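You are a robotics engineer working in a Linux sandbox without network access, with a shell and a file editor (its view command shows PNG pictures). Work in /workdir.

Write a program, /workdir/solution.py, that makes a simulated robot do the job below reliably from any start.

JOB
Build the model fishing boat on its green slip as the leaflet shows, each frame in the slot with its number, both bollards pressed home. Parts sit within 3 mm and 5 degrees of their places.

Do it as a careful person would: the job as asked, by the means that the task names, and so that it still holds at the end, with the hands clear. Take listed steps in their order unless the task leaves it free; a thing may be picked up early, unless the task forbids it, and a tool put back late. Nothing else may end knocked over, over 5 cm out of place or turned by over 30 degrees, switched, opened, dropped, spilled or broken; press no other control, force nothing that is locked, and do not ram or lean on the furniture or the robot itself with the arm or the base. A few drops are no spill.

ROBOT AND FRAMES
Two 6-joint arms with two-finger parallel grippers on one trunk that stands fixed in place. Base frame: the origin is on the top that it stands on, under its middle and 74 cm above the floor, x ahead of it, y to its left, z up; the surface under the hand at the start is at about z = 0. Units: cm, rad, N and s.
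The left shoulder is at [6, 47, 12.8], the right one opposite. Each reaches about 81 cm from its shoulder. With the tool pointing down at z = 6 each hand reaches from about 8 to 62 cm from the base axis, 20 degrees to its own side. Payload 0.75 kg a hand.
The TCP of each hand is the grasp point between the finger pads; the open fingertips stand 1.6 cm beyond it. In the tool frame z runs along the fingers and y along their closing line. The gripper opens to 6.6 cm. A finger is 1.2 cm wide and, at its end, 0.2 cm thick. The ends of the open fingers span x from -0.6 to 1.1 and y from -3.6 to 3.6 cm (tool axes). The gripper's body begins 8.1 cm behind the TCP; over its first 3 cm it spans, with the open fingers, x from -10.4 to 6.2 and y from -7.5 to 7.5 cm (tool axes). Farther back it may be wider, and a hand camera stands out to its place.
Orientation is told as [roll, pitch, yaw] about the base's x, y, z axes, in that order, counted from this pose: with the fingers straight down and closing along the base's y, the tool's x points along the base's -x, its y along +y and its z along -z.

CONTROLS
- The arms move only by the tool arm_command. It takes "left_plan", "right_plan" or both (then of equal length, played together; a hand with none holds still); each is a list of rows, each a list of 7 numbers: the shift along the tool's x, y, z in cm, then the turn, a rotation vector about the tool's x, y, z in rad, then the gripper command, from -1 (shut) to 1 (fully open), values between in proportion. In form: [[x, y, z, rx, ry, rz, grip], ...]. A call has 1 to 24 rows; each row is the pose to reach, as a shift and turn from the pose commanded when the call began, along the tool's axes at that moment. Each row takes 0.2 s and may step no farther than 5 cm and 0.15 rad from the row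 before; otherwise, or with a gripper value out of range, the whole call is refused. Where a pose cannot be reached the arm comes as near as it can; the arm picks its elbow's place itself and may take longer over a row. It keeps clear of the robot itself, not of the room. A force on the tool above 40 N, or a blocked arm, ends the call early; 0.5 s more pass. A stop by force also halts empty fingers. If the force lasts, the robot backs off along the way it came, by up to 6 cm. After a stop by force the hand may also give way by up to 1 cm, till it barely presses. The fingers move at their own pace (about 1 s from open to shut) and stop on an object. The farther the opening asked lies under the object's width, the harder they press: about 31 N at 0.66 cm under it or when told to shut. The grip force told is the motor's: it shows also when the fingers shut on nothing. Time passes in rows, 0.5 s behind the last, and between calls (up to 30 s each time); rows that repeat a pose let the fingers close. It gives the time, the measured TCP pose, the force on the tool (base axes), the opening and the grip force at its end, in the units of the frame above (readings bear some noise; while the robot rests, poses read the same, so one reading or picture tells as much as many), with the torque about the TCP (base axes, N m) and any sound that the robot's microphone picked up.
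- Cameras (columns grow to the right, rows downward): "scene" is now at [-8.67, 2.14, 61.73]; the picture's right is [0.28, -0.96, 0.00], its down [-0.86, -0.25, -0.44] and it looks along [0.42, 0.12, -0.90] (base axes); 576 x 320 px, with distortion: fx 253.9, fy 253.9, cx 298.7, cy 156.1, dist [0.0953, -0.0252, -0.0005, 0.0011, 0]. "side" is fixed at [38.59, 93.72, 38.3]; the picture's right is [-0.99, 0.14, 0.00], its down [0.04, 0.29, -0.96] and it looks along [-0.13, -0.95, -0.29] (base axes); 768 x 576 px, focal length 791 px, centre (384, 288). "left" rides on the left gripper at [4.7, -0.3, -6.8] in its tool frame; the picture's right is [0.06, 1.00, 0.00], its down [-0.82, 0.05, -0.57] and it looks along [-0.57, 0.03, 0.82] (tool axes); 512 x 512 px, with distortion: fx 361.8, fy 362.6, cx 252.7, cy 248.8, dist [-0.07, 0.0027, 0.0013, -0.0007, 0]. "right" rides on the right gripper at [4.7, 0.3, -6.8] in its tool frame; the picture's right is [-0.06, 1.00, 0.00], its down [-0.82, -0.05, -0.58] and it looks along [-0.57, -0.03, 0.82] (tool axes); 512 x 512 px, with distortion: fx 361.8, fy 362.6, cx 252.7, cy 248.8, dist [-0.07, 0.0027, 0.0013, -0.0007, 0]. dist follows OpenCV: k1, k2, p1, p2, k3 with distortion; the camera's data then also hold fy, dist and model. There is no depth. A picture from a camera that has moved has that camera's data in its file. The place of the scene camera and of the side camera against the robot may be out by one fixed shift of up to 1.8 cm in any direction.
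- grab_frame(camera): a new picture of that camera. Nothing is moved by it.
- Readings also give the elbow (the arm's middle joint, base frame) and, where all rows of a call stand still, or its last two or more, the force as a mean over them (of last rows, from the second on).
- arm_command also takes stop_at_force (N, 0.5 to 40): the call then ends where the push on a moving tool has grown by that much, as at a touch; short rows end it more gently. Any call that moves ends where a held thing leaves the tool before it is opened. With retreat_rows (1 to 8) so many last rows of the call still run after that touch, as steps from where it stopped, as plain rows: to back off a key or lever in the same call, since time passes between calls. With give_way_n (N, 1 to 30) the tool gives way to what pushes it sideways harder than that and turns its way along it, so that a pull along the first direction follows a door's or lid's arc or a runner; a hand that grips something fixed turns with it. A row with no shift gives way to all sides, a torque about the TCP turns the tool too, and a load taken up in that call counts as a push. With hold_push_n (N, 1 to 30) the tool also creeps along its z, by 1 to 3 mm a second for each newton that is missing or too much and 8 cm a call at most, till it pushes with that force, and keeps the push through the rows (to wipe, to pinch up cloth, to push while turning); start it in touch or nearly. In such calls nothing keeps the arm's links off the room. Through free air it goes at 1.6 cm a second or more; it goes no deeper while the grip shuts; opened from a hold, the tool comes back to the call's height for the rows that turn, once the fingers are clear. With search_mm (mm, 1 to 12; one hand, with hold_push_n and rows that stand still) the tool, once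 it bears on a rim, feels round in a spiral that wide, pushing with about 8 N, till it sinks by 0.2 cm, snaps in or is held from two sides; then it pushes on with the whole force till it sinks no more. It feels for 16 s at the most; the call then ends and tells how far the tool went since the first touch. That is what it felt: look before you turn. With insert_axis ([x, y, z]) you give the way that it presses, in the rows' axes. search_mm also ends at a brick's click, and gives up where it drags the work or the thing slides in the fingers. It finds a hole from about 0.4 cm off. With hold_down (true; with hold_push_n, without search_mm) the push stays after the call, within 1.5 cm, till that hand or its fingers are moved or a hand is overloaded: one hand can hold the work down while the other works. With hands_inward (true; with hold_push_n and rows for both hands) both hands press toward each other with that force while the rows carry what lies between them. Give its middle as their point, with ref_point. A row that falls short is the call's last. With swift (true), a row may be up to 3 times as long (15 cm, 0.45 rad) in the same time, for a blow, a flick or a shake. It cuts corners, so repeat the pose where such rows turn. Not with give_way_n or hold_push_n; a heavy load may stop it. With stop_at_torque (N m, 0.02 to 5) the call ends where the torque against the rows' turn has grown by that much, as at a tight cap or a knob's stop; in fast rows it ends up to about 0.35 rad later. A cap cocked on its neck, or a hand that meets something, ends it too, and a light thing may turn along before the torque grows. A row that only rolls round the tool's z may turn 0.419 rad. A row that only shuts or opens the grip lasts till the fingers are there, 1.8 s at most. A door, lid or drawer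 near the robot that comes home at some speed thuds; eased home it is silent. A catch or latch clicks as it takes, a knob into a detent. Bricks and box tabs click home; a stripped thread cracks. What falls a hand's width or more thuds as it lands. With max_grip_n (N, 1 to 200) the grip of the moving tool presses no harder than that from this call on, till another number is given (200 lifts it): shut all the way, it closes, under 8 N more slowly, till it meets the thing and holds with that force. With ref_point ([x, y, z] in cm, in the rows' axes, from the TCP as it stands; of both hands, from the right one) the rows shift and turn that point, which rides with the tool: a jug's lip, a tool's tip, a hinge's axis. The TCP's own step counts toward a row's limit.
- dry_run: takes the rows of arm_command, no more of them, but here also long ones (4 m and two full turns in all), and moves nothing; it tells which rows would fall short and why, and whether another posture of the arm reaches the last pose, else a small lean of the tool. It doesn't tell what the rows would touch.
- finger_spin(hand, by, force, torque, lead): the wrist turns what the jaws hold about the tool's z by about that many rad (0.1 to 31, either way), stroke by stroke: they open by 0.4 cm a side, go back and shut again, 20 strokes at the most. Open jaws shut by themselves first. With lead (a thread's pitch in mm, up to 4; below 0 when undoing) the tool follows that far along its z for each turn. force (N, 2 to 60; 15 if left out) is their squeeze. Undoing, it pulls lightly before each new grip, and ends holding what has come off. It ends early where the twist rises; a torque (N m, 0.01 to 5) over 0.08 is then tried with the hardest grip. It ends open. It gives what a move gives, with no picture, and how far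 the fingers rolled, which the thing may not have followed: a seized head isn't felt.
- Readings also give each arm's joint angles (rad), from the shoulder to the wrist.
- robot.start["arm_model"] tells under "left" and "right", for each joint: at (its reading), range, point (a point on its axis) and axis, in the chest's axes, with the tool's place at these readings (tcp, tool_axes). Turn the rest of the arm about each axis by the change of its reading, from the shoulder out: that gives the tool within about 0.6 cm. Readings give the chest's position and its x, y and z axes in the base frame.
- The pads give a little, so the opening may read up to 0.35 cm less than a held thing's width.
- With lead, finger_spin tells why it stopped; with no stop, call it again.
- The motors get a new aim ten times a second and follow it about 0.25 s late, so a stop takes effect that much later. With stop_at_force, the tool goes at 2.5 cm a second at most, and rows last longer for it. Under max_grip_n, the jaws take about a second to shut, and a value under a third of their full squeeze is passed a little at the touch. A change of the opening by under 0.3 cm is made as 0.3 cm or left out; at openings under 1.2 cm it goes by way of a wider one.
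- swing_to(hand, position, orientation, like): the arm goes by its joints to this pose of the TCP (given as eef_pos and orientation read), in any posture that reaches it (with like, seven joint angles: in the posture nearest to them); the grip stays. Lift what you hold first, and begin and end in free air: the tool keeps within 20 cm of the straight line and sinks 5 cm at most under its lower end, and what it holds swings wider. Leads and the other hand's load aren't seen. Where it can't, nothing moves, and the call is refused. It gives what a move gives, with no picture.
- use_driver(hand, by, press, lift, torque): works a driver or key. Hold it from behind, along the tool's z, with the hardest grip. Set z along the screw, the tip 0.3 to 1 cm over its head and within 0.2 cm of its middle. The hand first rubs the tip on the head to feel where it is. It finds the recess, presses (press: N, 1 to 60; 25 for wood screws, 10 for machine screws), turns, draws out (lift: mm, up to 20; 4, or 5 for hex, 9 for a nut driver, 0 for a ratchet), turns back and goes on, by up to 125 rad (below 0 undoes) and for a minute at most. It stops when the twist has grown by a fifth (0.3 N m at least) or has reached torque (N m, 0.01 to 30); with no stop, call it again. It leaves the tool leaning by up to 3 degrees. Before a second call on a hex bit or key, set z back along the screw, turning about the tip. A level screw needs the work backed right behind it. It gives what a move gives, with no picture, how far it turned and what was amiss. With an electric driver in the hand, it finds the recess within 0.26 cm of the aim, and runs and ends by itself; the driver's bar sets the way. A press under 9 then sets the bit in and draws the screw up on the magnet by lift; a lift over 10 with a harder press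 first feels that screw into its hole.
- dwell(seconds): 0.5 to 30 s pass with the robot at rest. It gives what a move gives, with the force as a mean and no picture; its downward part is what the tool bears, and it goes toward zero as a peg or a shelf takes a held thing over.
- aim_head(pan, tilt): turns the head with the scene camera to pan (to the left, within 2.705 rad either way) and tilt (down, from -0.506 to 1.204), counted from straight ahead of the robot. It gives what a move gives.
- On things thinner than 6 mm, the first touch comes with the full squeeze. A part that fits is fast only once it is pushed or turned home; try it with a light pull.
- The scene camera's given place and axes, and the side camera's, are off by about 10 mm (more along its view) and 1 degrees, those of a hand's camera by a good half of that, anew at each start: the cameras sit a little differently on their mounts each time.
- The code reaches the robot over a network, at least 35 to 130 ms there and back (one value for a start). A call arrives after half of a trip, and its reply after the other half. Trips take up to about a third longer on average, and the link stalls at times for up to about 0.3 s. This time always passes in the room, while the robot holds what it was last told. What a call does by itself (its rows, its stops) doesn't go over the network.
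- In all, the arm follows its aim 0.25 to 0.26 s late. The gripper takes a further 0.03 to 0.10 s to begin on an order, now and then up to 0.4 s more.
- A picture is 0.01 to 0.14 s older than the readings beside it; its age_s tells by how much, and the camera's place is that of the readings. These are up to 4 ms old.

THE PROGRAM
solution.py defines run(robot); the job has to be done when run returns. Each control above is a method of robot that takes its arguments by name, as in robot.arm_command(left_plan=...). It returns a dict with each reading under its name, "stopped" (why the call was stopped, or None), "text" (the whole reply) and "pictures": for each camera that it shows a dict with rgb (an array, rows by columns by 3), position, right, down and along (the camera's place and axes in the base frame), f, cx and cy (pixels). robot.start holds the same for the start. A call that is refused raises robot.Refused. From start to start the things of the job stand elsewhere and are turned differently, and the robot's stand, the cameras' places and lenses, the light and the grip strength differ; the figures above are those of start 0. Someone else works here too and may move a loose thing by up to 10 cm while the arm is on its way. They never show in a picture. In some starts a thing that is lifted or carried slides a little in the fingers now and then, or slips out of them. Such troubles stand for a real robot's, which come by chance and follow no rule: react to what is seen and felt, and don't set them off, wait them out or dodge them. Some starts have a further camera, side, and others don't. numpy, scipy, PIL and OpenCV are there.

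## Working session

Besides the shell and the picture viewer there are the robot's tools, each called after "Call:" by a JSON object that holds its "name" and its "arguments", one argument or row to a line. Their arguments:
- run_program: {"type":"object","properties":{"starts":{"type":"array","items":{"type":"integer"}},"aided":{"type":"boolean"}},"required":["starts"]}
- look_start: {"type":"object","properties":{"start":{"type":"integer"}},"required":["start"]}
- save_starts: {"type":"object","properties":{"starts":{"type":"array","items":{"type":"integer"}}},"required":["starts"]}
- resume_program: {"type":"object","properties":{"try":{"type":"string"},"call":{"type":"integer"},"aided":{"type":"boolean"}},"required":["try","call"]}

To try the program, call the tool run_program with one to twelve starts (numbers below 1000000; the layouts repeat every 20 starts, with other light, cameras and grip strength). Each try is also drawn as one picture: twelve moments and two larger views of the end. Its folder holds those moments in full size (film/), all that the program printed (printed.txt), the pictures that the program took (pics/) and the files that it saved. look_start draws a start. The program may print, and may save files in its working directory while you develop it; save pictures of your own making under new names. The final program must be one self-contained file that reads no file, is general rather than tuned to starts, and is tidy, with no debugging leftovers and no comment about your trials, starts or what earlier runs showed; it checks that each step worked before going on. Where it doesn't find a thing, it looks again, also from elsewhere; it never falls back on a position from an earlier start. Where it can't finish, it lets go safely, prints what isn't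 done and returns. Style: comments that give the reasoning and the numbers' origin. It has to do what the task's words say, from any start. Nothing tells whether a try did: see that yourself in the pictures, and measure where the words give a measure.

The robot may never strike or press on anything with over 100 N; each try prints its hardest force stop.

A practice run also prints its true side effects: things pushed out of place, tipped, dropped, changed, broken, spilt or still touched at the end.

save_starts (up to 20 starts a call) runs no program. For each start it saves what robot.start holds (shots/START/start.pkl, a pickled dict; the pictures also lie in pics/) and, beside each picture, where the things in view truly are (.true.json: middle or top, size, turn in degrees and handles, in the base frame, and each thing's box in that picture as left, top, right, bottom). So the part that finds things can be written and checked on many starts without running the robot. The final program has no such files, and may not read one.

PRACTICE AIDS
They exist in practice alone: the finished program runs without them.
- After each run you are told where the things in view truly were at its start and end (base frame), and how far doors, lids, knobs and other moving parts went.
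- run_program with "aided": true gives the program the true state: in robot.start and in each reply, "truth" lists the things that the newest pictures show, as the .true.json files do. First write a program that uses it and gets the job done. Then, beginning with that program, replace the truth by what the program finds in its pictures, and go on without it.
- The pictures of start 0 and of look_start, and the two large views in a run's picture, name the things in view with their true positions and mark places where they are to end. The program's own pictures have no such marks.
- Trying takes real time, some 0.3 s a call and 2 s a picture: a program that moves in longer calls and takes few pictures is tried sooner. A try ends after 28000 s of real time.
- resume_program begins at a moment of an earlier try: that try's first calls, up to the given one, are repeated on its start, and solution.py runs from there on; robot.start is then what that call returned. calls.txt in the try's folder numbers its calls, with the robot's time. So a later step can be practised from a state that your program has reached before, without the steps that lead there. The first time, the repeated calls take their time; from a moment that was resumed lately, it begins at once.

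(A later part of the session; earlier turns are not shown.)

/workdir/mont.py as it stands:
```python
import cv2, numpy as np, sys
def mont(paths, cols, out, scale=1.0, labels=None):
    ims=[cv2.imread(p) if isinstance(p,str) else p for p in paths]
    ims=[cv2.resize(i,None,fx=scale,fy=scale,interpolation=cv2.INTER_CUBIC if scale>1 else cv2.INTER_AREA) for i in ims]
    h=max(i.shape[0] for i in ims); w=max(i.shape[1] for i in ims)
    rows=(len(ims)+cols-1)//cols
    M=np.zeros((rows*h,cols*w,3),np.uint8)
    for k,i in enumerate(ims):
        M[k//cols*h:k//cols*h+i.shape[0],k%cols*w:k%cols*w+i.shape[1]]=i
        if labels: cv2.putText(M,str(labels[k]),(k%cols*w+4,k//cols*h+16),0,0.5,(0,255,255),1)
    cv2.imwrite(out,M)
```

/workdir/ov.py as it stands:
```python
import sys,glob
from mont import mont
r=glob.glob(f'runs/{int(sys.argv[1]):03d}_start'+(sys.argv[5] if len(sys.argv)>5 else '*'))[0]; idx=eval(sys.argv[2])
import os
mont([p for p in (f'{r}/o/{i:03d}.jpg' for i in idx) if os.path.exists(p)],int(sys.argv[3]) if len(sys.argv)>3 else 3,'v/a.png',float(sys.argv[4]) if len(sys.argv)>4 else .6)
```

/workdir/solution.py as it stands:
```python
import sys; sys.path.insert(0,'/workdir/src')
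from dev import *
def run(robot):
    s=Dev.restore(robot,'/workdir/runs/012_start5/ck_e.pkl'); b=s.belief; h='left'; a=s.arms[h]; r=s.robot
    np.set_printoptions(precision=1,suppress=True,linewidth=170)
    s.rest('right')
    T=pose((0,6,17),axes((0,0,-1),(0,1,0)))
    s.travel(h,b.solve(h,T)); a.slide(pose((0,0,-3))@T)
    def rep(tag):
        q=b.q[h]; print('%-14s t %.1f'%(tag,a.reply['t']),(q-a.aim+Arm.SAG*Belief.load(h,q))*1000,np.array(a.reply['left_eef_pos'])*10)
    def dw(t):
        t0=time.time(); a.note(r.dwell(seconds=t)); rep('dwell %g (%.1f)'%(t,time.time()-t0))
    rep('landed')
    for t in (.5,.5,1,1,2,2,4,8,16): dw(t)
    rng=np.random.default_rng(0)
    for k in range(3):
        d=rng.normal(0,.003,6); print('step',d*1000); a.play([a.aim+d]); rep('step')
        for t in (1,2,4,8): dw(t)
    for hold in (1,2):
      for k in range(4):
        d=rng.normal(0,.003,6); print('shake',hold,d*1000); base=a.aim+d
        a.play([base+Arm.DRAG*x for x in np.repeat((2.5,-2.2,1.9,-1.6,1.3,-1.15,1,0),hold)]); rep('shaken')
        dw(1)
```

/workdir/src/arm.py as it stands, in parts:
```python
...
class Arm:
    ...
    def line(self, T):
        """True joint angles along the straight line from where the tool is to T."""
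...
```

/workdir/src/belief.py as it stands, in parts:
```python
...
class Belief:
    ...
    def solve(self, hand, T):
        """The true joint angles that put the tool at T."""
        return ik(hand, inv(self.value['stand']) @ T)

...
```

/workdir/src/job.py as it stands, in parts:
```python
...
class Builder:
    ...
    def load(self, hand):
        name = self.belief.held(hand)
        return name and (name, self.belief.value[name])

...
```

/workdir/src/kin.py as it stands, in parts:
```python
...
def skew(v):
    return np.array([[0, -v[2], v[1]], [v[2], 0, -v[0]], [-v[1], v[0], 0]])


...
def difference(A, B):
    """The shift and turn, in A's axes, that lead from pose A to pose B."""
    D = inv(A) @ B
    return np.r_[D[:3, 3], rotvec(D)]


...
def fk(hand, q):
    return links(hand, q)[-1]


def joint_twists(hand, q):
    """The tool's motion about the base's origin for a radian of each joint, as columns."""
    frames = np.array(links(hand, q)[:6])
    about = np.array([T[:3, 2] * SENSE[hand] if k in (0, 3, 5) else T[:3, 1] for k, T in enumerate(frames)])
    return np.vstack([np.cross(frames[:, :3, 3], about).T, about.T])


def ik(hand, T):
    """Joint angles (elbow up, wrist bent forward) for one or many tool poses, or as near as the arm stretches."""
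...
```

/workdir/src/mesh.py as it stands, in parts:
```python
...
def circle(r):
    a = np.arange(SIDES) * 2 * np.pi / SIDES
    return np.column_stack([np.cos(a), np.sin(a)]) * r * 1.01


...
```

Call:
{"name": "resume_program", "arguments": {
  "try": "012_start5",
  "call": 62
}}

```text
start 5: the program ran to its end; ended at 248 s after 43 calls; force stops 0; side effects: none; picture: runs/015_start5/film.png
truly, at the start (base frame, cm): boat keel middle [46.3, -0.1, 5.4], turned -90.0 degrees; red dot frame middle [25.7, 33.5, 3.5], turned 0.0 degrees; orange dot frame middle [41.3, 33.5, 3.5], turned 0.0 degrees; yellow dot frame middle [30.9, 33.5, 3.5], turned 0.0 degrees; green dot frame middle [46.5, 33.5, 3.5], turned 0.0 degrees; blue dot frame middle [36.1, 33.5, 3.5], turned 0.0 degrees; purple dot frame middle [20.5, 33.5, 3.5], turned 0.0 degrees; deck stringer middle [35.5, 20.8, 2.2], turned 0.0 degrees; deck stringer middle [35.5, 24.4, 2.2], turned 0.0 degrees; boat deck middle [36.7, 0.0, 2.7], turned -90.0 degrees; white wheelhouse middle [45.0, -22.7, 3.0], turned -99.0 degrees; wheelhouse roof middle [48.4, -39.5, 1.5], turned 132.0 degrees; hatch cover middle [34.5, -27.7, 1.8], turned 140.0 degrees; boat funnel middle [28.4, -37.5, 3.8], turned -1.0 degrees; tall mast middle [25.0, -22.5, 7.2], turned -90.0 degrees; short mast middle [25.0, -27.5, 5.4], turned -90.0 degrees
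truly, at the end (base frame, cm): boat keel middle [23.0, -0.1, 7.6], turned -90.0 degrees; red dot frame middle [25.7, 33.5, 3.5], turned 0.0 degrees; orange dot frame middle [41.3, 33.5, 3.5], turned 0.0 degrees; yellow dot frame middle [30.9, 33.5, 3.5], turned 0.0 degrees; green dot frame middle [46.5, 33.5, 3.5], turned 0.0 degrees; blue dot frame middle [36.1, 33.5, 3.5], turned 0.0 degrees; purple dot frame middle [20.5, 33.5, 3.5], turned 0.0 degrees; deck stringer middle [35.5, 20.8, 2.2], turned 0.0 degrees; deck stringer middle [35.5, 24.4, 2.2], turned 0.0 degrees; boat deck middle [36.7, 0.0, 2.7], turned -90.0 degrees; white wheelhouse middle [45.0, -22.7, 3.0], turned -99.0 degrees; wheelhouse roof middle [48.4, -39.5, 1.5], turned 132.0 degrees; hatch cover middle [34.5, -27.7, 1.8], turned 140.0 degrees; boat funnel middle [28.4, -37.5, 3.8], turned -1.0 degrees; tall mast middle [25.0, -22.5, 7.2], turned -90.0 degrees; short mast middle [25.0, -27.5, 5.4], turned -90.0 degrees
54.4 137.3]
dwell 4 (1.9)  t 166.7 [ 0.3 -4.9  3.4 -4.8 -2.1  1.9] [225.7  54.5 137. ]
dwell 8 (3.6)  t 175.3 [ 0.3 -4.9  3.4 -4.8 -2.1  3.9] [225.4  54.6 136.7]
step [ 3.9  2.8 -2.1 -3.8 -1.9  0.1]
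step           t 176.1 [-3.6 -7.8  5.5 -1.   1.8  3.7] [225.3  54.8 136.7]
dwell 1 (0.9)  t 177.7 [-3.6 -7.8  5.5 -1.   1.8  3.7] [225.2  54.7 136.8]
dwell 2 (1.2)  t 180.3 [-1.6 -7.8  3.5 -1.   1.8  3.7] [225.2  54.4 136.9]
dwell 4 (1.9)  t 184.9 [-1.6 -6.8  3.5 -1.   1.8  3.7] [224.9  54.  136.9]
dwell 8 (3.6)  t 193.5 [ 0.4 -6.8  2.5 -1.   1.8  1.7] [224.7  53.6 136.9]
step [-7.  -0.7 -3.7 -2.2 -1.6 -0.9]
step           t 194.3 [ 5.3 -6.2  6.2  1.2  1.4  0.7] [225.3  53.5 136.9]
dwell 1 (0.8)  t 195.8 [ 5.3 -6.2  4.2  1.2  1.4  0.7] [225.6  53.7 137.4]
dwell 2 (1.4)  t 198.4 [ 3.3 -6.2  4.2  1.2  1.4  0.7] [225.8  53.5 137.6]
dwell 4 (2.1)  t 203.0 [ 3.3 -6.2  2.2  1.2  1.4 -1.3] [226.2  53.2 137.1]
dwell 8 (3.8)  t 211.6 [ 2.3 -4.2  2.2  1.2  1.4 -1.3] [226.7  53.2 137.1]
shake 1 [ 1.2  3.1 -0.4  4.1 -2.   1.1]
shaken         t 213.8 [ 1.1 -5.3  6.6  1.1  3.5 -2.4] [226.2  53.9 135.3]
dwell 1 (0.8)  t 215.4 [ 1.1 -5.3  6.6  1.1  0.4 -2.4] [226.4  52.8 135.4]
shake 1 [ 2.7  0.3 -2.2 -2.8 -1.4  0.7]
shaken         t 217.6 [-1.6 -0.7  6.9 -1.2 -2.2 -1. ] [227.3  52.5 133.3]
dwell 1 (0.8)  t 219.2 [-1.6 -0.7  6.9 -1.2 -2.2 -1. ] [227.2  52.5 133.4]
shake 1 [-3.  -0.6 -0.5  1.6  0.6  1.1]
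shaken         t 221.4 [ 1.4 -0.1 -1.7  4.3  1.1 -0.1] [227.1  50.6 136.5]
dwell 1 (0.8)  t 223.0 [ 1.4 -0.1 -1.7  4.3  1.1 -0.1] [227.2  50.7 136.5]
shake 1 [-2.  -0.4  2.4  4.5 -3.8  4.5]
shaken         t 225.2 [3.4 0.3 1.  0.8 4.9 0.4] [226.4  52.1 134.5]
dwell 1 (0.8)  t 226.7 [ 3.4  0.3  1.   0.8  4.9 -1.6] [226.5  51.9 134.7]
shake 2 [ 4.   2.3  0.8 -0.9  4.4  5.9]
shaken         t 230.5 [-2.7  2.9  0.2  1.8  0.6 -1.5] [227.   51.9 132.2]
dwell 1 (0.7)  t 232.1 [-2.7  2.9  0.2  1.8  0.6 -1.5] [227.1  51.9 132.4]
shake 2 [ 5.4  3.9  1.1 -3.6 -0.   2. ]
shaken         t 235.9 [-3.1  2.9 -3.8  2.4  7.7 -3.5] [224.8  51.7 131.8]
dwell 1 (0.9)  t 237.5 [-3.1  2.9 -5.9  2.4  7.7 -3.5] [224.8  51.5 132. ]
shake 2 [-3.9  1.2  1.3  2.1 -3.6 -2. ]
shaken         t 241.3 [-1.2 -3.2  3.9  2.3  0.2 -5.5] [225.9  52.5 131.5]
dwell 1 (0.8)  t 242.9 [-1.2 -3.2  3.9  2.3  0.2 -5.5] [225.9  52.5 131.5]
shake 2 [-1.3 -3.5  5.2 -1.5  1.  -0.8]
shaken         t 246.7 [-0.9 -1.6  5.7 -2.3  4.3  0.3] [226.6  55.9 129.5]
dwell 1 (0.8)  t 248.3 [-0.9 -1.6  5.7 -2.3  4.3  0.3] [226.6  55.6 129.8]
```

```bash
cd /workdir && head -32 runs/015_start5/printed.txt; cat hys.py; ls runs/006_start5 runs/005_start5; python - <<'E'
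import pickle
s=pickle.load(open('/workdir/shots/0/start.pkl','rb'))
print(s['text'][:1500]); print({k:type(v) for k,v in s.items()})
E
```

```text
landed         t 116.9 [ -4.4 -11.3  -4.7  -4.5   0.2   1. ] [228.4  53.8 142.1]
dwell 0.5 (0.7) t 118.0 [ -4.4 -11.3  -3.7  -4.5   0.2   1. ] [228.3  53.8 141.8]
dwell 0.5 (0.5) t 119.1 [ -4.4 -11.3  -3.7  -4.5   0.2   1. ] [228.2  53.9 141.6]
dwell 1 (0.7)  t 120.7 [ -2.4 -11.3  -3.7  -4.5  -1.8   1. ] [228.1  54.1 141.3]
dwell 1 (0.8)  t 122.2 [ -2.4 -11.3  -1.7  -4.5  -1.8   1. ] [228.   54.1 141. ]
dwell 2 (1.2)  t 124.8 [-2.4 -9.3 -1.7 -4.5 -1.8  1. ] [227.7  54.  140.4]
dwell 2 (1.3)  t 127.4 [-2.4 -9.3 -1.7 -4.5 -1.8  1. ] [227.5  54.1 140. ]
dwell 4 (2.0)  t 132.0 [-2.4 -9.3  0.3 -4.5 -1.7  1. ] [227.2  54.2 139.6]
dwell 8 (3.8)  t 140.6 [-0.4 -7.3  2.3 -4.5 -1.7  3. ] [226.7  54.6 138.9]
dwell 16 (7.0) t 157.2 [-0.4 -7.3  3.3 -4.5 -1.7  3. ] [226.3  54.4 137.7]
step [ 0.4 -0.4  1.9  0.3 -1.6  1.1]
step           t 158.0 [-0.7 -5.   1.4 -4.8 -2.1  1.9] [226.3  54.3 137.7]
dwell 1 (0.7)  t 159.6 [ 0.3 -5.   1.4 -4.8 -2.1  1.9] [226.2  54.3 137.5]
dwell 2 (1.1)  t 162.2 [ 0.3 -5.   1.4 -4.8 -2.1  1.9] [226.   54.4 137.3]
dwell 4 (1.9)  t 166.7 [ 0.3 -4.9  3.4 -4.8 -2.1  1.9] [225.7  54.5 137. ]
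dwell 8 (3.6)  t 175.3 [ 0.3 -4.9  3.4 -4.8 -2.1  3.9] [225.4  54.6 136.7]
step [ 3.9  2.8 -2.1 -3.8 -1.9  0.1]
step           t 176.1 [-3.6 -7.8  5.5 -1.   1.8  3.7] [225.3  54.8 136.7]
dwell 1 (0.9)  t 177.7 [-3.6 -7.8  5.5 -1.   1.8  3.7] [225.2  54.7 136.8]
dwell 2 (1.2)  t 180.3 [-1.6 -7.8  3.5 -1.   1.8  3.7] [225.2  54.4 136.9]
dwell 4 (1.9)  t 184.9 [-1.6 -6.8  3.5 -1.   1.8  3.7] [224.9  54.  136.9]
dwell 8 (3.6)  t 193.5 [ 0.4 -6.8  2.5 -1.   1.8  1.7] [224.7  53.6 136.9]
step [-7.  -0.7 -3.7 -2.2 -1.6 -0.9]
step           t 194.3 [ 5.3 -6.2  6.2  1.2  1.4  0.7] [225.3  53.5 136.9]
dwell 1 (0.8)  t 195.8 [ 5.3 -6.2  4.2  1.2  1.4  0.7] [225.6  53.7 137.4]
dwell 2 (1.4)  t 198.4 [ 3.3 -6.2  4.2  1.2  1.4  0.7] [225.8  53.5 137.6]
dwell 4 (2.1)  t 203.0 [ 3.3 -6.2  2.2  1.2  1.4 -1.3] [226.2  53.2 137.1]
dwell 8 (3.8)  t 211.6 [ 2.3 -4.2  2.2  1.2  1.4 -1.3] [226.7  53.2 137.1]
shake 1 [ 1.2  3.1 -0.4  4.1 -2.   1.1]
shaken         t 213.8 [ 1.1 -5.3  6.6  1.1  3.5 -2.4] [226.2  53.9 135.3]
dwell 1 (0.8)  t 215.4 [ 1.1 -5.3  6.6  1.1  0.4 -2.4] [226.4  52.8 135.4]
shake 1 [ 2.7  0.3 -2.2 -2.8 -1.4  0.7]
import sys,pickle,cv2,numpy as np
sys.path.insert(0,'src')
from kin import *
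from mont import mont
ims=[]
for f in sys.argv[1:]:
  for h,q0,seq in pickle.load(open(f,'rb')):
    qc=np.array([s[1] for s in seq])-q0; qm=np.array([s[2] for s in seq])-q0; qi=np.array([ik(h,s[3],60.59) for s in seq])-q0
    for j in range(6):
        im=np.full((220,300,3),255,np.uint8); P=lambda a,b:(int(150+a*3000),int(110-b*2300))
        cv2.line(im,P(-.05,-.05),P(.05,.05),(200,200,200))
        for k in range(len(seq)-1):
            cv2.line(im,P(qc[k,j],qm[k,j]),P(qc[k+1,j],qm[k+1,j]),(255,0,0) if k<60 else (0,180,0)); cv2.circle(im,P(qc[k,j],qi[k,j]),1,(0,0,255))
        ims.append(im)
    print(h,'up',(qc-qm)[55:61].mean(0).round(4),(qc-qm)[12:15].mean(0).round(4),'down',(qc-qm)[35:45].mean(0).round(4),'noise',np.std(qm-qi,axis=0).round(4))
mont(ims,6,'v/a.png')
print(np.array([s[2] for s in seq[:30]]))
runs/005_start5:
calls.txt
film
film.png
pics
printed.txt
solution.py

runs/006_start5:
calls.txt
film
film.png
log.pkl
pics
printed.txt
solution.py
t: 0.0
left_eef_pos: [35.13, 22.68, 22.39]
left_orientation: [0.014, 0.016, -0.002]
left_contact_force: [-0.3, -0.7, 0.2]
left_moment: [-0.05, -0.01, 0.02]
left_width: 6.61
left_finger_force: 0.1
left_joint angles: [0.696, 0.082, 0.0, 1.484, 0.0, 1.597, 0.695]
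left_elbow: [12.41, 41.62, 42.19]
right_eef_pos: [34.06, -8.65, 22.17]
right_orientation: [-0.019, 0.016, 0.01]
right_contact_force: [0.4, 0.4, 0.7]
right_moment: [0.02, 0.0, 0.0]
right_width: 6.61
right_finger_force: 0.1
right_joint angles: [0.939, 0.449, 0.0, 0.958, 0.002, 1.759, 0.929]
right_elbow: [16.92, -32.19, 37.19]
chest position: [0.01, 0.01, 12.82]
chest axes: [[1.0, 0.0004, 0.0], [-0.0004, 1.0, 0.0], [0.0, 0.0, 1.0]]
head pan, tilt: [0.284, 1.117]
{'stopped': <class 'NoneType'>, 'text': <class 'str'>, 't': <class 'float'>, 'left_eef_pos': <class 'list'>, 'left_orientation': <class 'list'>, 'left_contact_force': <class 'list'>, 'left_moment': <class 'list'>, 'left_width': <class 'float'>, 'left_finger_force': <class 'float'>, 'left_joint angles': <class 'list'>, 'left_elbow': <class 'list'>, 'right_eef_pos': <class 'list'>, 'right_orientation': <class 'list'>, 'right_contact_force': <class 'list'>, 'right_moment': <class 'list'>, 'right_width': <class 'float'>, 'right_finger_force': <class 'float'>, 'right_joint angles': <class 'list'>, 'right_elbow': <class 'list'>, 'chest position': <class 'list'>, 'chest axes': <class 'list'>, 'head pan, tilt': <class 'list'>, 'pictures': <class 'dict'>, 'arm_model': <class 'dict'>}
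```

```bash
cd /workdir && cat runs/006_start5/solution.py; python - <<'E'
import sys,pickle,numpy as np
sys.path.insert(0,'src')
from kin import *
np.set_printoptions(precision=2,suppress=True,linewidth=170)
for f in ('runs/006_start5/log.pkl','runs/006_start26/log.pkl'):
  for h,q0,seq in pickle.load(open(f,'rb')):
    qm=np.array([s[2] for s in seq]); T=np.array([s[3] for s in seq]); qi=ik(h,T)
    D=np.array([difference(fk(h,q),t) for q,t in zip(qm,T)])
    print(h,'mean',(qm-qi).mean(0)*1e3,'std',(qm-qi).std(0)*1e3,'pose',D.mean(0)*(10,10,10,1e3,1e3,1e3),D.std(0)*(10,10,10,1e3,1e3,1e3))
  print(((qm-qi)*1e3)[:14]); print((D*(10,10,10,1e3,1e3,1e3))[:14])
s=pickle.load(open('/workdir/shots/0/start.pkl','rb')); print({k:v for k,v in s['pictures']['left'].items() if k!='rgb'}); print(s['arm_model']['left'])
E
```

```text
import sys; sys.path.insert(0,'/workdir/src')
from dev import *
def run(robot):
    log=[]; L=DArm(robot,'left',log); R=DArm(robot,'right',log); out=[]
    L.go(pose([25,45,25],DOWN)); R.go(pose([25,-45,25],DOWN))
    for A,T0 in ((R,pose([25,-5,16],DOWN)),(R,pose([30,-30,20],rot(EZ*1.5)@DOWN)),(R,pose([26,10,16],rot(EX*0.7)@rot(EZ*1.57)@DOWN)),(L,pose([28,5,16],DOWN))):
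        A.go(T0); q0=ik(A.h,T0); seq=[]
        for d in list(np.arange(0,0.03,0.002))+list(np.arange(0.03,-0.03,-0.002))+list(np.arange(-0.03,0.001,0.002))+[0.02,0.02,0.02,-0.02,-0.02,-0.02,0.01,0.01,0.0,0.0]:
            q=q0+d*np.array([0.6,1,1,1.5,1.5,1.5]); A.line(fk(A.h,q))
            seq.append((A.last['t'],q,joints(A.last,A.h),A.meas(),A.last[A.h+'_contact_force'],A.last[A.h+'_moment']))
        out.append((A.h,q0,seq)); A.go(pose([25,-45*SG[A.h],25],DOWN))
    pickle.dump(out,open('log.pkl','wb'))
right mean [-0.17  0.72 -0.89  0.75  0.8  -1.09] std [0.77 0.72 1.08 0.87 1.17 1.  ] pose [-0.04 -0.08 -0.07 -0.29 -0.93  0.86] [0.26 0.27 0.29 1.21 0.91 1.14]
right mean [ 0.14  0.69 -0.97 -0.55  1.12 -0.6 ] std [0.72 0.81 0.84 0.86 0.96 1.13] pose [-0.02  0.09  0.09  0.3  -0.96  0.8 ] [0.19 0.22 0.24 1.02 1.06 1.03]
right mean [ 0.11  0.53 -0.93 -0.96  1.09  0.16] std [0.62 0.8  1.17 1.18 1.25 1.33] pose [-0.06  0.01 -0.09  0.02 -0.93  0.72] [0.34 0.34 0.29 0.85 1.05 0.95]
left mean [-0.12  0.3  -0.89  0.82  0.82 -0.98] std [0.66 0.84 1.29 0.84 1.2  0.95] pose [-0.07  0.09  0.13 -0.18 -0.83 -0.8 ] [0.32 0.19 0.3  1.01 0.9  0.91]
[[ 0.68  1.08 -0.94  0.78  1.42 -0.51]
 [ 0.66  1.12 -1.84  1.17  0.65 -0.39]
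 [ 0.43  1.48 -2.73  0.54  2.06 -1.6 ]
 [-0.23  1.88 -2.01  1.23  1.66 -2.14]
 [ 0.81  0.16 -1.54  0.07  1.72 -0.86]
 [ 0.71  0.72 -2.4  -0.26  3.55  0.45]
 [-0.53  0.05 -1.06  1.77  0.3  -1.61]
 [ 0.3  -1.42  1.02  1.01 -1.86  0.47]
 [-1.47  0.88 -0.66  1.08  1.79 -1.92]
 [ 0.01  0.51 -0.98  1.88  3.12 -0.01]
 [-1.58  1.43 -1.    1.9   0.52 -2.22]
 [ 1.34 -0.7   0.7   1.3  -0.69  0.3 ]
 [-0.98 -0.47  0.17  1.   -0.3  -0.49]
 [-0.14  0.08  0.52  1.77 -0.39 -1.1 ]]
[[-0.44  0.19 -0.23  1.01 -1.42 -1.14]
 [-0.34  0.53  0.02 -0.61 -1.   -0.98]
 [-0.17  0.35  0.12  0.48 -0.84 -1.99]
 [-0.04  0.22 -0.28  0.81 -1.8  -1.84]
 [-0.35  0.17  0.38  0.28 -0.2  -1.67]
 [-0.33 -0.02  0.38  1.8  -0.61 -0.29]
 [-0.02  0.2   0.29 -1.44 -1.27 -1.01]
 [-0.27  0.24  0.36 -2.47  0.12  0.2 ]
 [ 0.35 -0.37 -0.2   1.27 -1.91 -0.41]
 [-0.52 -0.18  0.06  1.54 -2.86  0.04]
 [ 0.41  0.01 -0.35 -0.06 -2.19 -0.57]
 [-0.82  0.34  0.1  -1.12 -0.81 -0.99]
 [ 0.23 -0.1   0.18 -1.03 -0.7   0.51]
 [-0.27  0.1  -0.19 -0.58 -1.7  -0.91]]
right mean [-0.2   0.51 -0.9   0.71  0.77 -1.15] std [0.62 0.76 1.07 0.82 0.98 0.93] pose [-0.02 -0.08  0.03 -0.06 -0.8   0.88] [0.25 0.24 0.32 1.15 0.86 1.  ]
right mean [ 0.23  0.65 -1.13 -0.54  1.02 -0.46] std [0.8  0.8  0.9  0.82 0.9  1.02] pose [ 0.04  0.11  0.14  0.09 -0.75  0.75] [0.24 0.2  0.26 1.01 0.83 0.94]
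right mean [ 0.01  0.63 -1.24 -0.89  1.23 -0.14] std [0.61 0.67 1.11 1.2  1.24 1.41] pose [ 0.01  0.07 -0.06  0.01 -0.8   0.94] [0.35 0.33 0.3  0.83 1.05 1.03]
left mean [-0.1   0.63 -1.03  0.78  1.05 -1.02] std [0.84 0.79 1.26 0.73 1.22 0.85] pose [-0.08  0.08  0.    0.22 -0.99 -0.88] [0.36 0.26 0.36 1.17 0.87 1.08]
[[-1.11 -0.06  0.05  1.82 -0.68 -1.38]
 [-0.95 -0.2  -0.97  1.85 -0.96 -1.06]
 [-0.47  0.42 -1.96  0.89  1.41 -0.53]
 [-0.66  1.54 -3.58 -0.08  3.49 -0.45]
 [-0.01  0.56 -2.25  1.52  2.39  0.5 ]
 [-0.48  0.67 -2.15  1.64  0.99  0.1 ]
 [-0.95  0.72 -1.69  1.8   1.72 -0.07]
 [ 0.81  0.59 -2.13  1.72  1.94 -1.96]
 [ 0.1   2.12 -1.17  0.05  1.86  0.61]
 [-1.8   0.19 -1.06  0.99  1.38 -1.96]
 [-1.35  0.42 -1.71  0.8   2.28 -0.99]
 [ 0.79 -0.11 -1.6   0.17  0.47 -0.43]
 [ 0.54 -0.49 -0.54  0.5  -1.1  -2.37]
 [-0.96  0.58 -1.8   0.99  0.98 -1.3 ]]
[[ 0.2   0.03  0.01 -1.44 -1.28 -0.16]
 [ 0.26  0.31  0.39 -2.75 -0.65 -0.  ]
 [ 0.12  0.12  0.39 -0.53 -0.73  0.  ]
 [ 0.35 -0.03  0.35  1.33 -0.59  0.19]
 [-0.26  0.16  0.41 -0.08 -1.66  0.58]
 [ 0.04  0.3   0.33 -1.18 -1.24  0.65]
 [ 0.1   0.01  0.17 -0.16 -1.96  0.95]
 [-0.61  0.41  0.36 -0.39 -1.69 -2.71]
 [-0.06 -0.01 -0.64  2.49 -1.3   0.53]
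 [ 0.56 -0.31  0.24 -0.04 -1.18 -0.14]
 [ 0.38 -0.26  0.34  0.47 -1.21  0.36]
 [-0.27  0.39  0.52 -1.15  0.42 -1.26]
 [-0.19  0.43  0.38 -2.11  0.51 -2.92]
 [ 0.31  0.09  0.29 -0.7  -0.85 -0.35]]
{'position': array([30.57, 22.25, 29.32]), 'right': array([-0.06,  1.  ,  0.02]), 'down': array([0.83, 0.04, 0.56]), 'along': array([ 0.56,  0.05, -0.83]), 'f': 361.8, 'cx': 252.7, 'cy': 248.8, 'fy': 362.6, 'dist': array([-0.07,  0.  ,  0.  , -0.  ,  0.  ]), 'model': 'radial', 'age_s': 0.022}
{'at': [0.69656, 0.08221, 0.0, 1.48388, 0.00017, 1.5975, 0.69429], 'range': [[-3.05433, 3.05433], [-1.81514, 1.22173], [0.0, 0.0], [0.03491, 3.10669], [-3.05433, 3.05433], [-1.8326, 2.19911], [-3.05433, 3.05433]], 'point': [[6.0, 47.0, -4.8], [6.0, 47.0, 0.0], [6.0, 47.0, 0.0], [12.44, 41.61, 29.41], [27.78, 28.78, 29.51], [35.45, 22.37, 29.56], [35.28, 22.51, 19.08]], 'axis': [[0.0, 0.0, -1.0], [0.6415, 0.7671, 0.0], [0.0, 0.0, 0.0], [0.6415, 0.7671, 0.0], [-0.7671, 0.6415, -0.0047], [0.6415, 0.7671, -0.0002], [0.0169, -0.0139, 0.9998]], 'slides': [False, False, False, False, False, False, False], 'tcp': [35.12, 22.65, 9.59], 'tool_axes': [[-0.9999, 0.0014, 0.0162], [0.0016, 0.9999, 0.0139], [-0.0161, 0.0139, -0.9998]]}
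```

```bash
cd /workdir && python - <<'E'
import sys,pickle,cv2,numpy as np
sys.path.insert(0,'src')
from kin import *
from mont import mont
def fuse(h,q,T):
    J=joint_twists(h,q); p=fk(h,q)[:3,3]; A=J[:3]-skew(p)@J[3:]
    return q+A.T@np.linalg.solve(A@A.T+(0.008/0.0005)**2*np.eye(3),T[:3,3]-p)
ims=[]
for f in ('runs/006_start5/log.pkl','runs/006_start26/log.pkl'):
  for h,q0,seq in pickle.load(open(f,'rb'))[::3]:
    qc=np.array([s[1] for s in seq])-q0; qm=np.array([fuse(h,s[2],s[3]) for s in seq])-q0
    for j in range(6):
        im=np.full((240,300,3),255,np.uint8); e=qc[:,j]-qm[:,j]; m=e[:61].mean(); P=lambda a,b:(int(150+a*3200),int(120-(b-m)*8000))
        for g in (-.01,-.005,0,.005,.01): cv2.line(im,P(-.05,m+g),P(.05,m+g),(220,220,220))
        for k in range(len(seq)-1):
            cv2.line(im,P(qc[k,j],e[k]),P(qc[k+1,j],e[k+1]),(255,0,0) if k<60 else (0,200,0)); cv2.circle(im,P(qc[k,j],e[k]),2,(0,0,255))
        cv2.putText(im,'%s j%d %.1f'%(h,j+1,m*1e3),(3,14),0,.5,(0,0,0)); ims.append(im)
mont(ims,6,'v/a.png')
E
```

```text
(no output)
```

View /workdir/v/a.png

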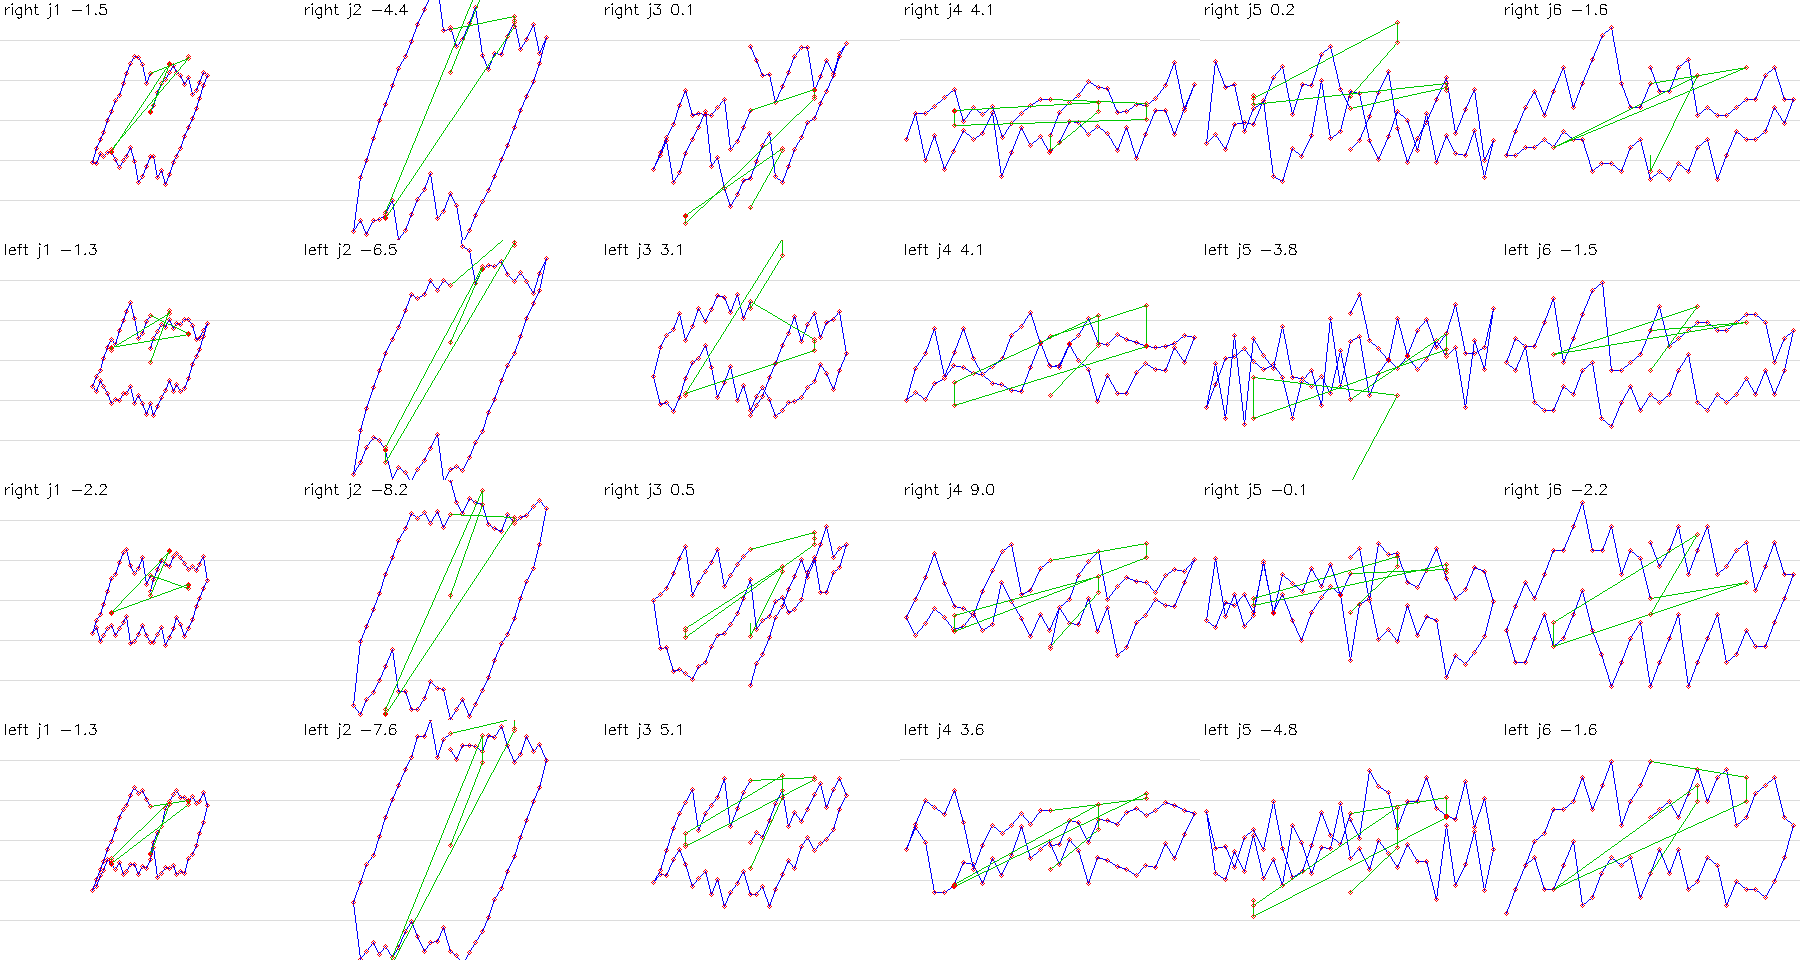

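```bash
cd /workdir && python ov.py 14 "[30,31,33,43]" 2 0.85
```

```text
(no output)
```

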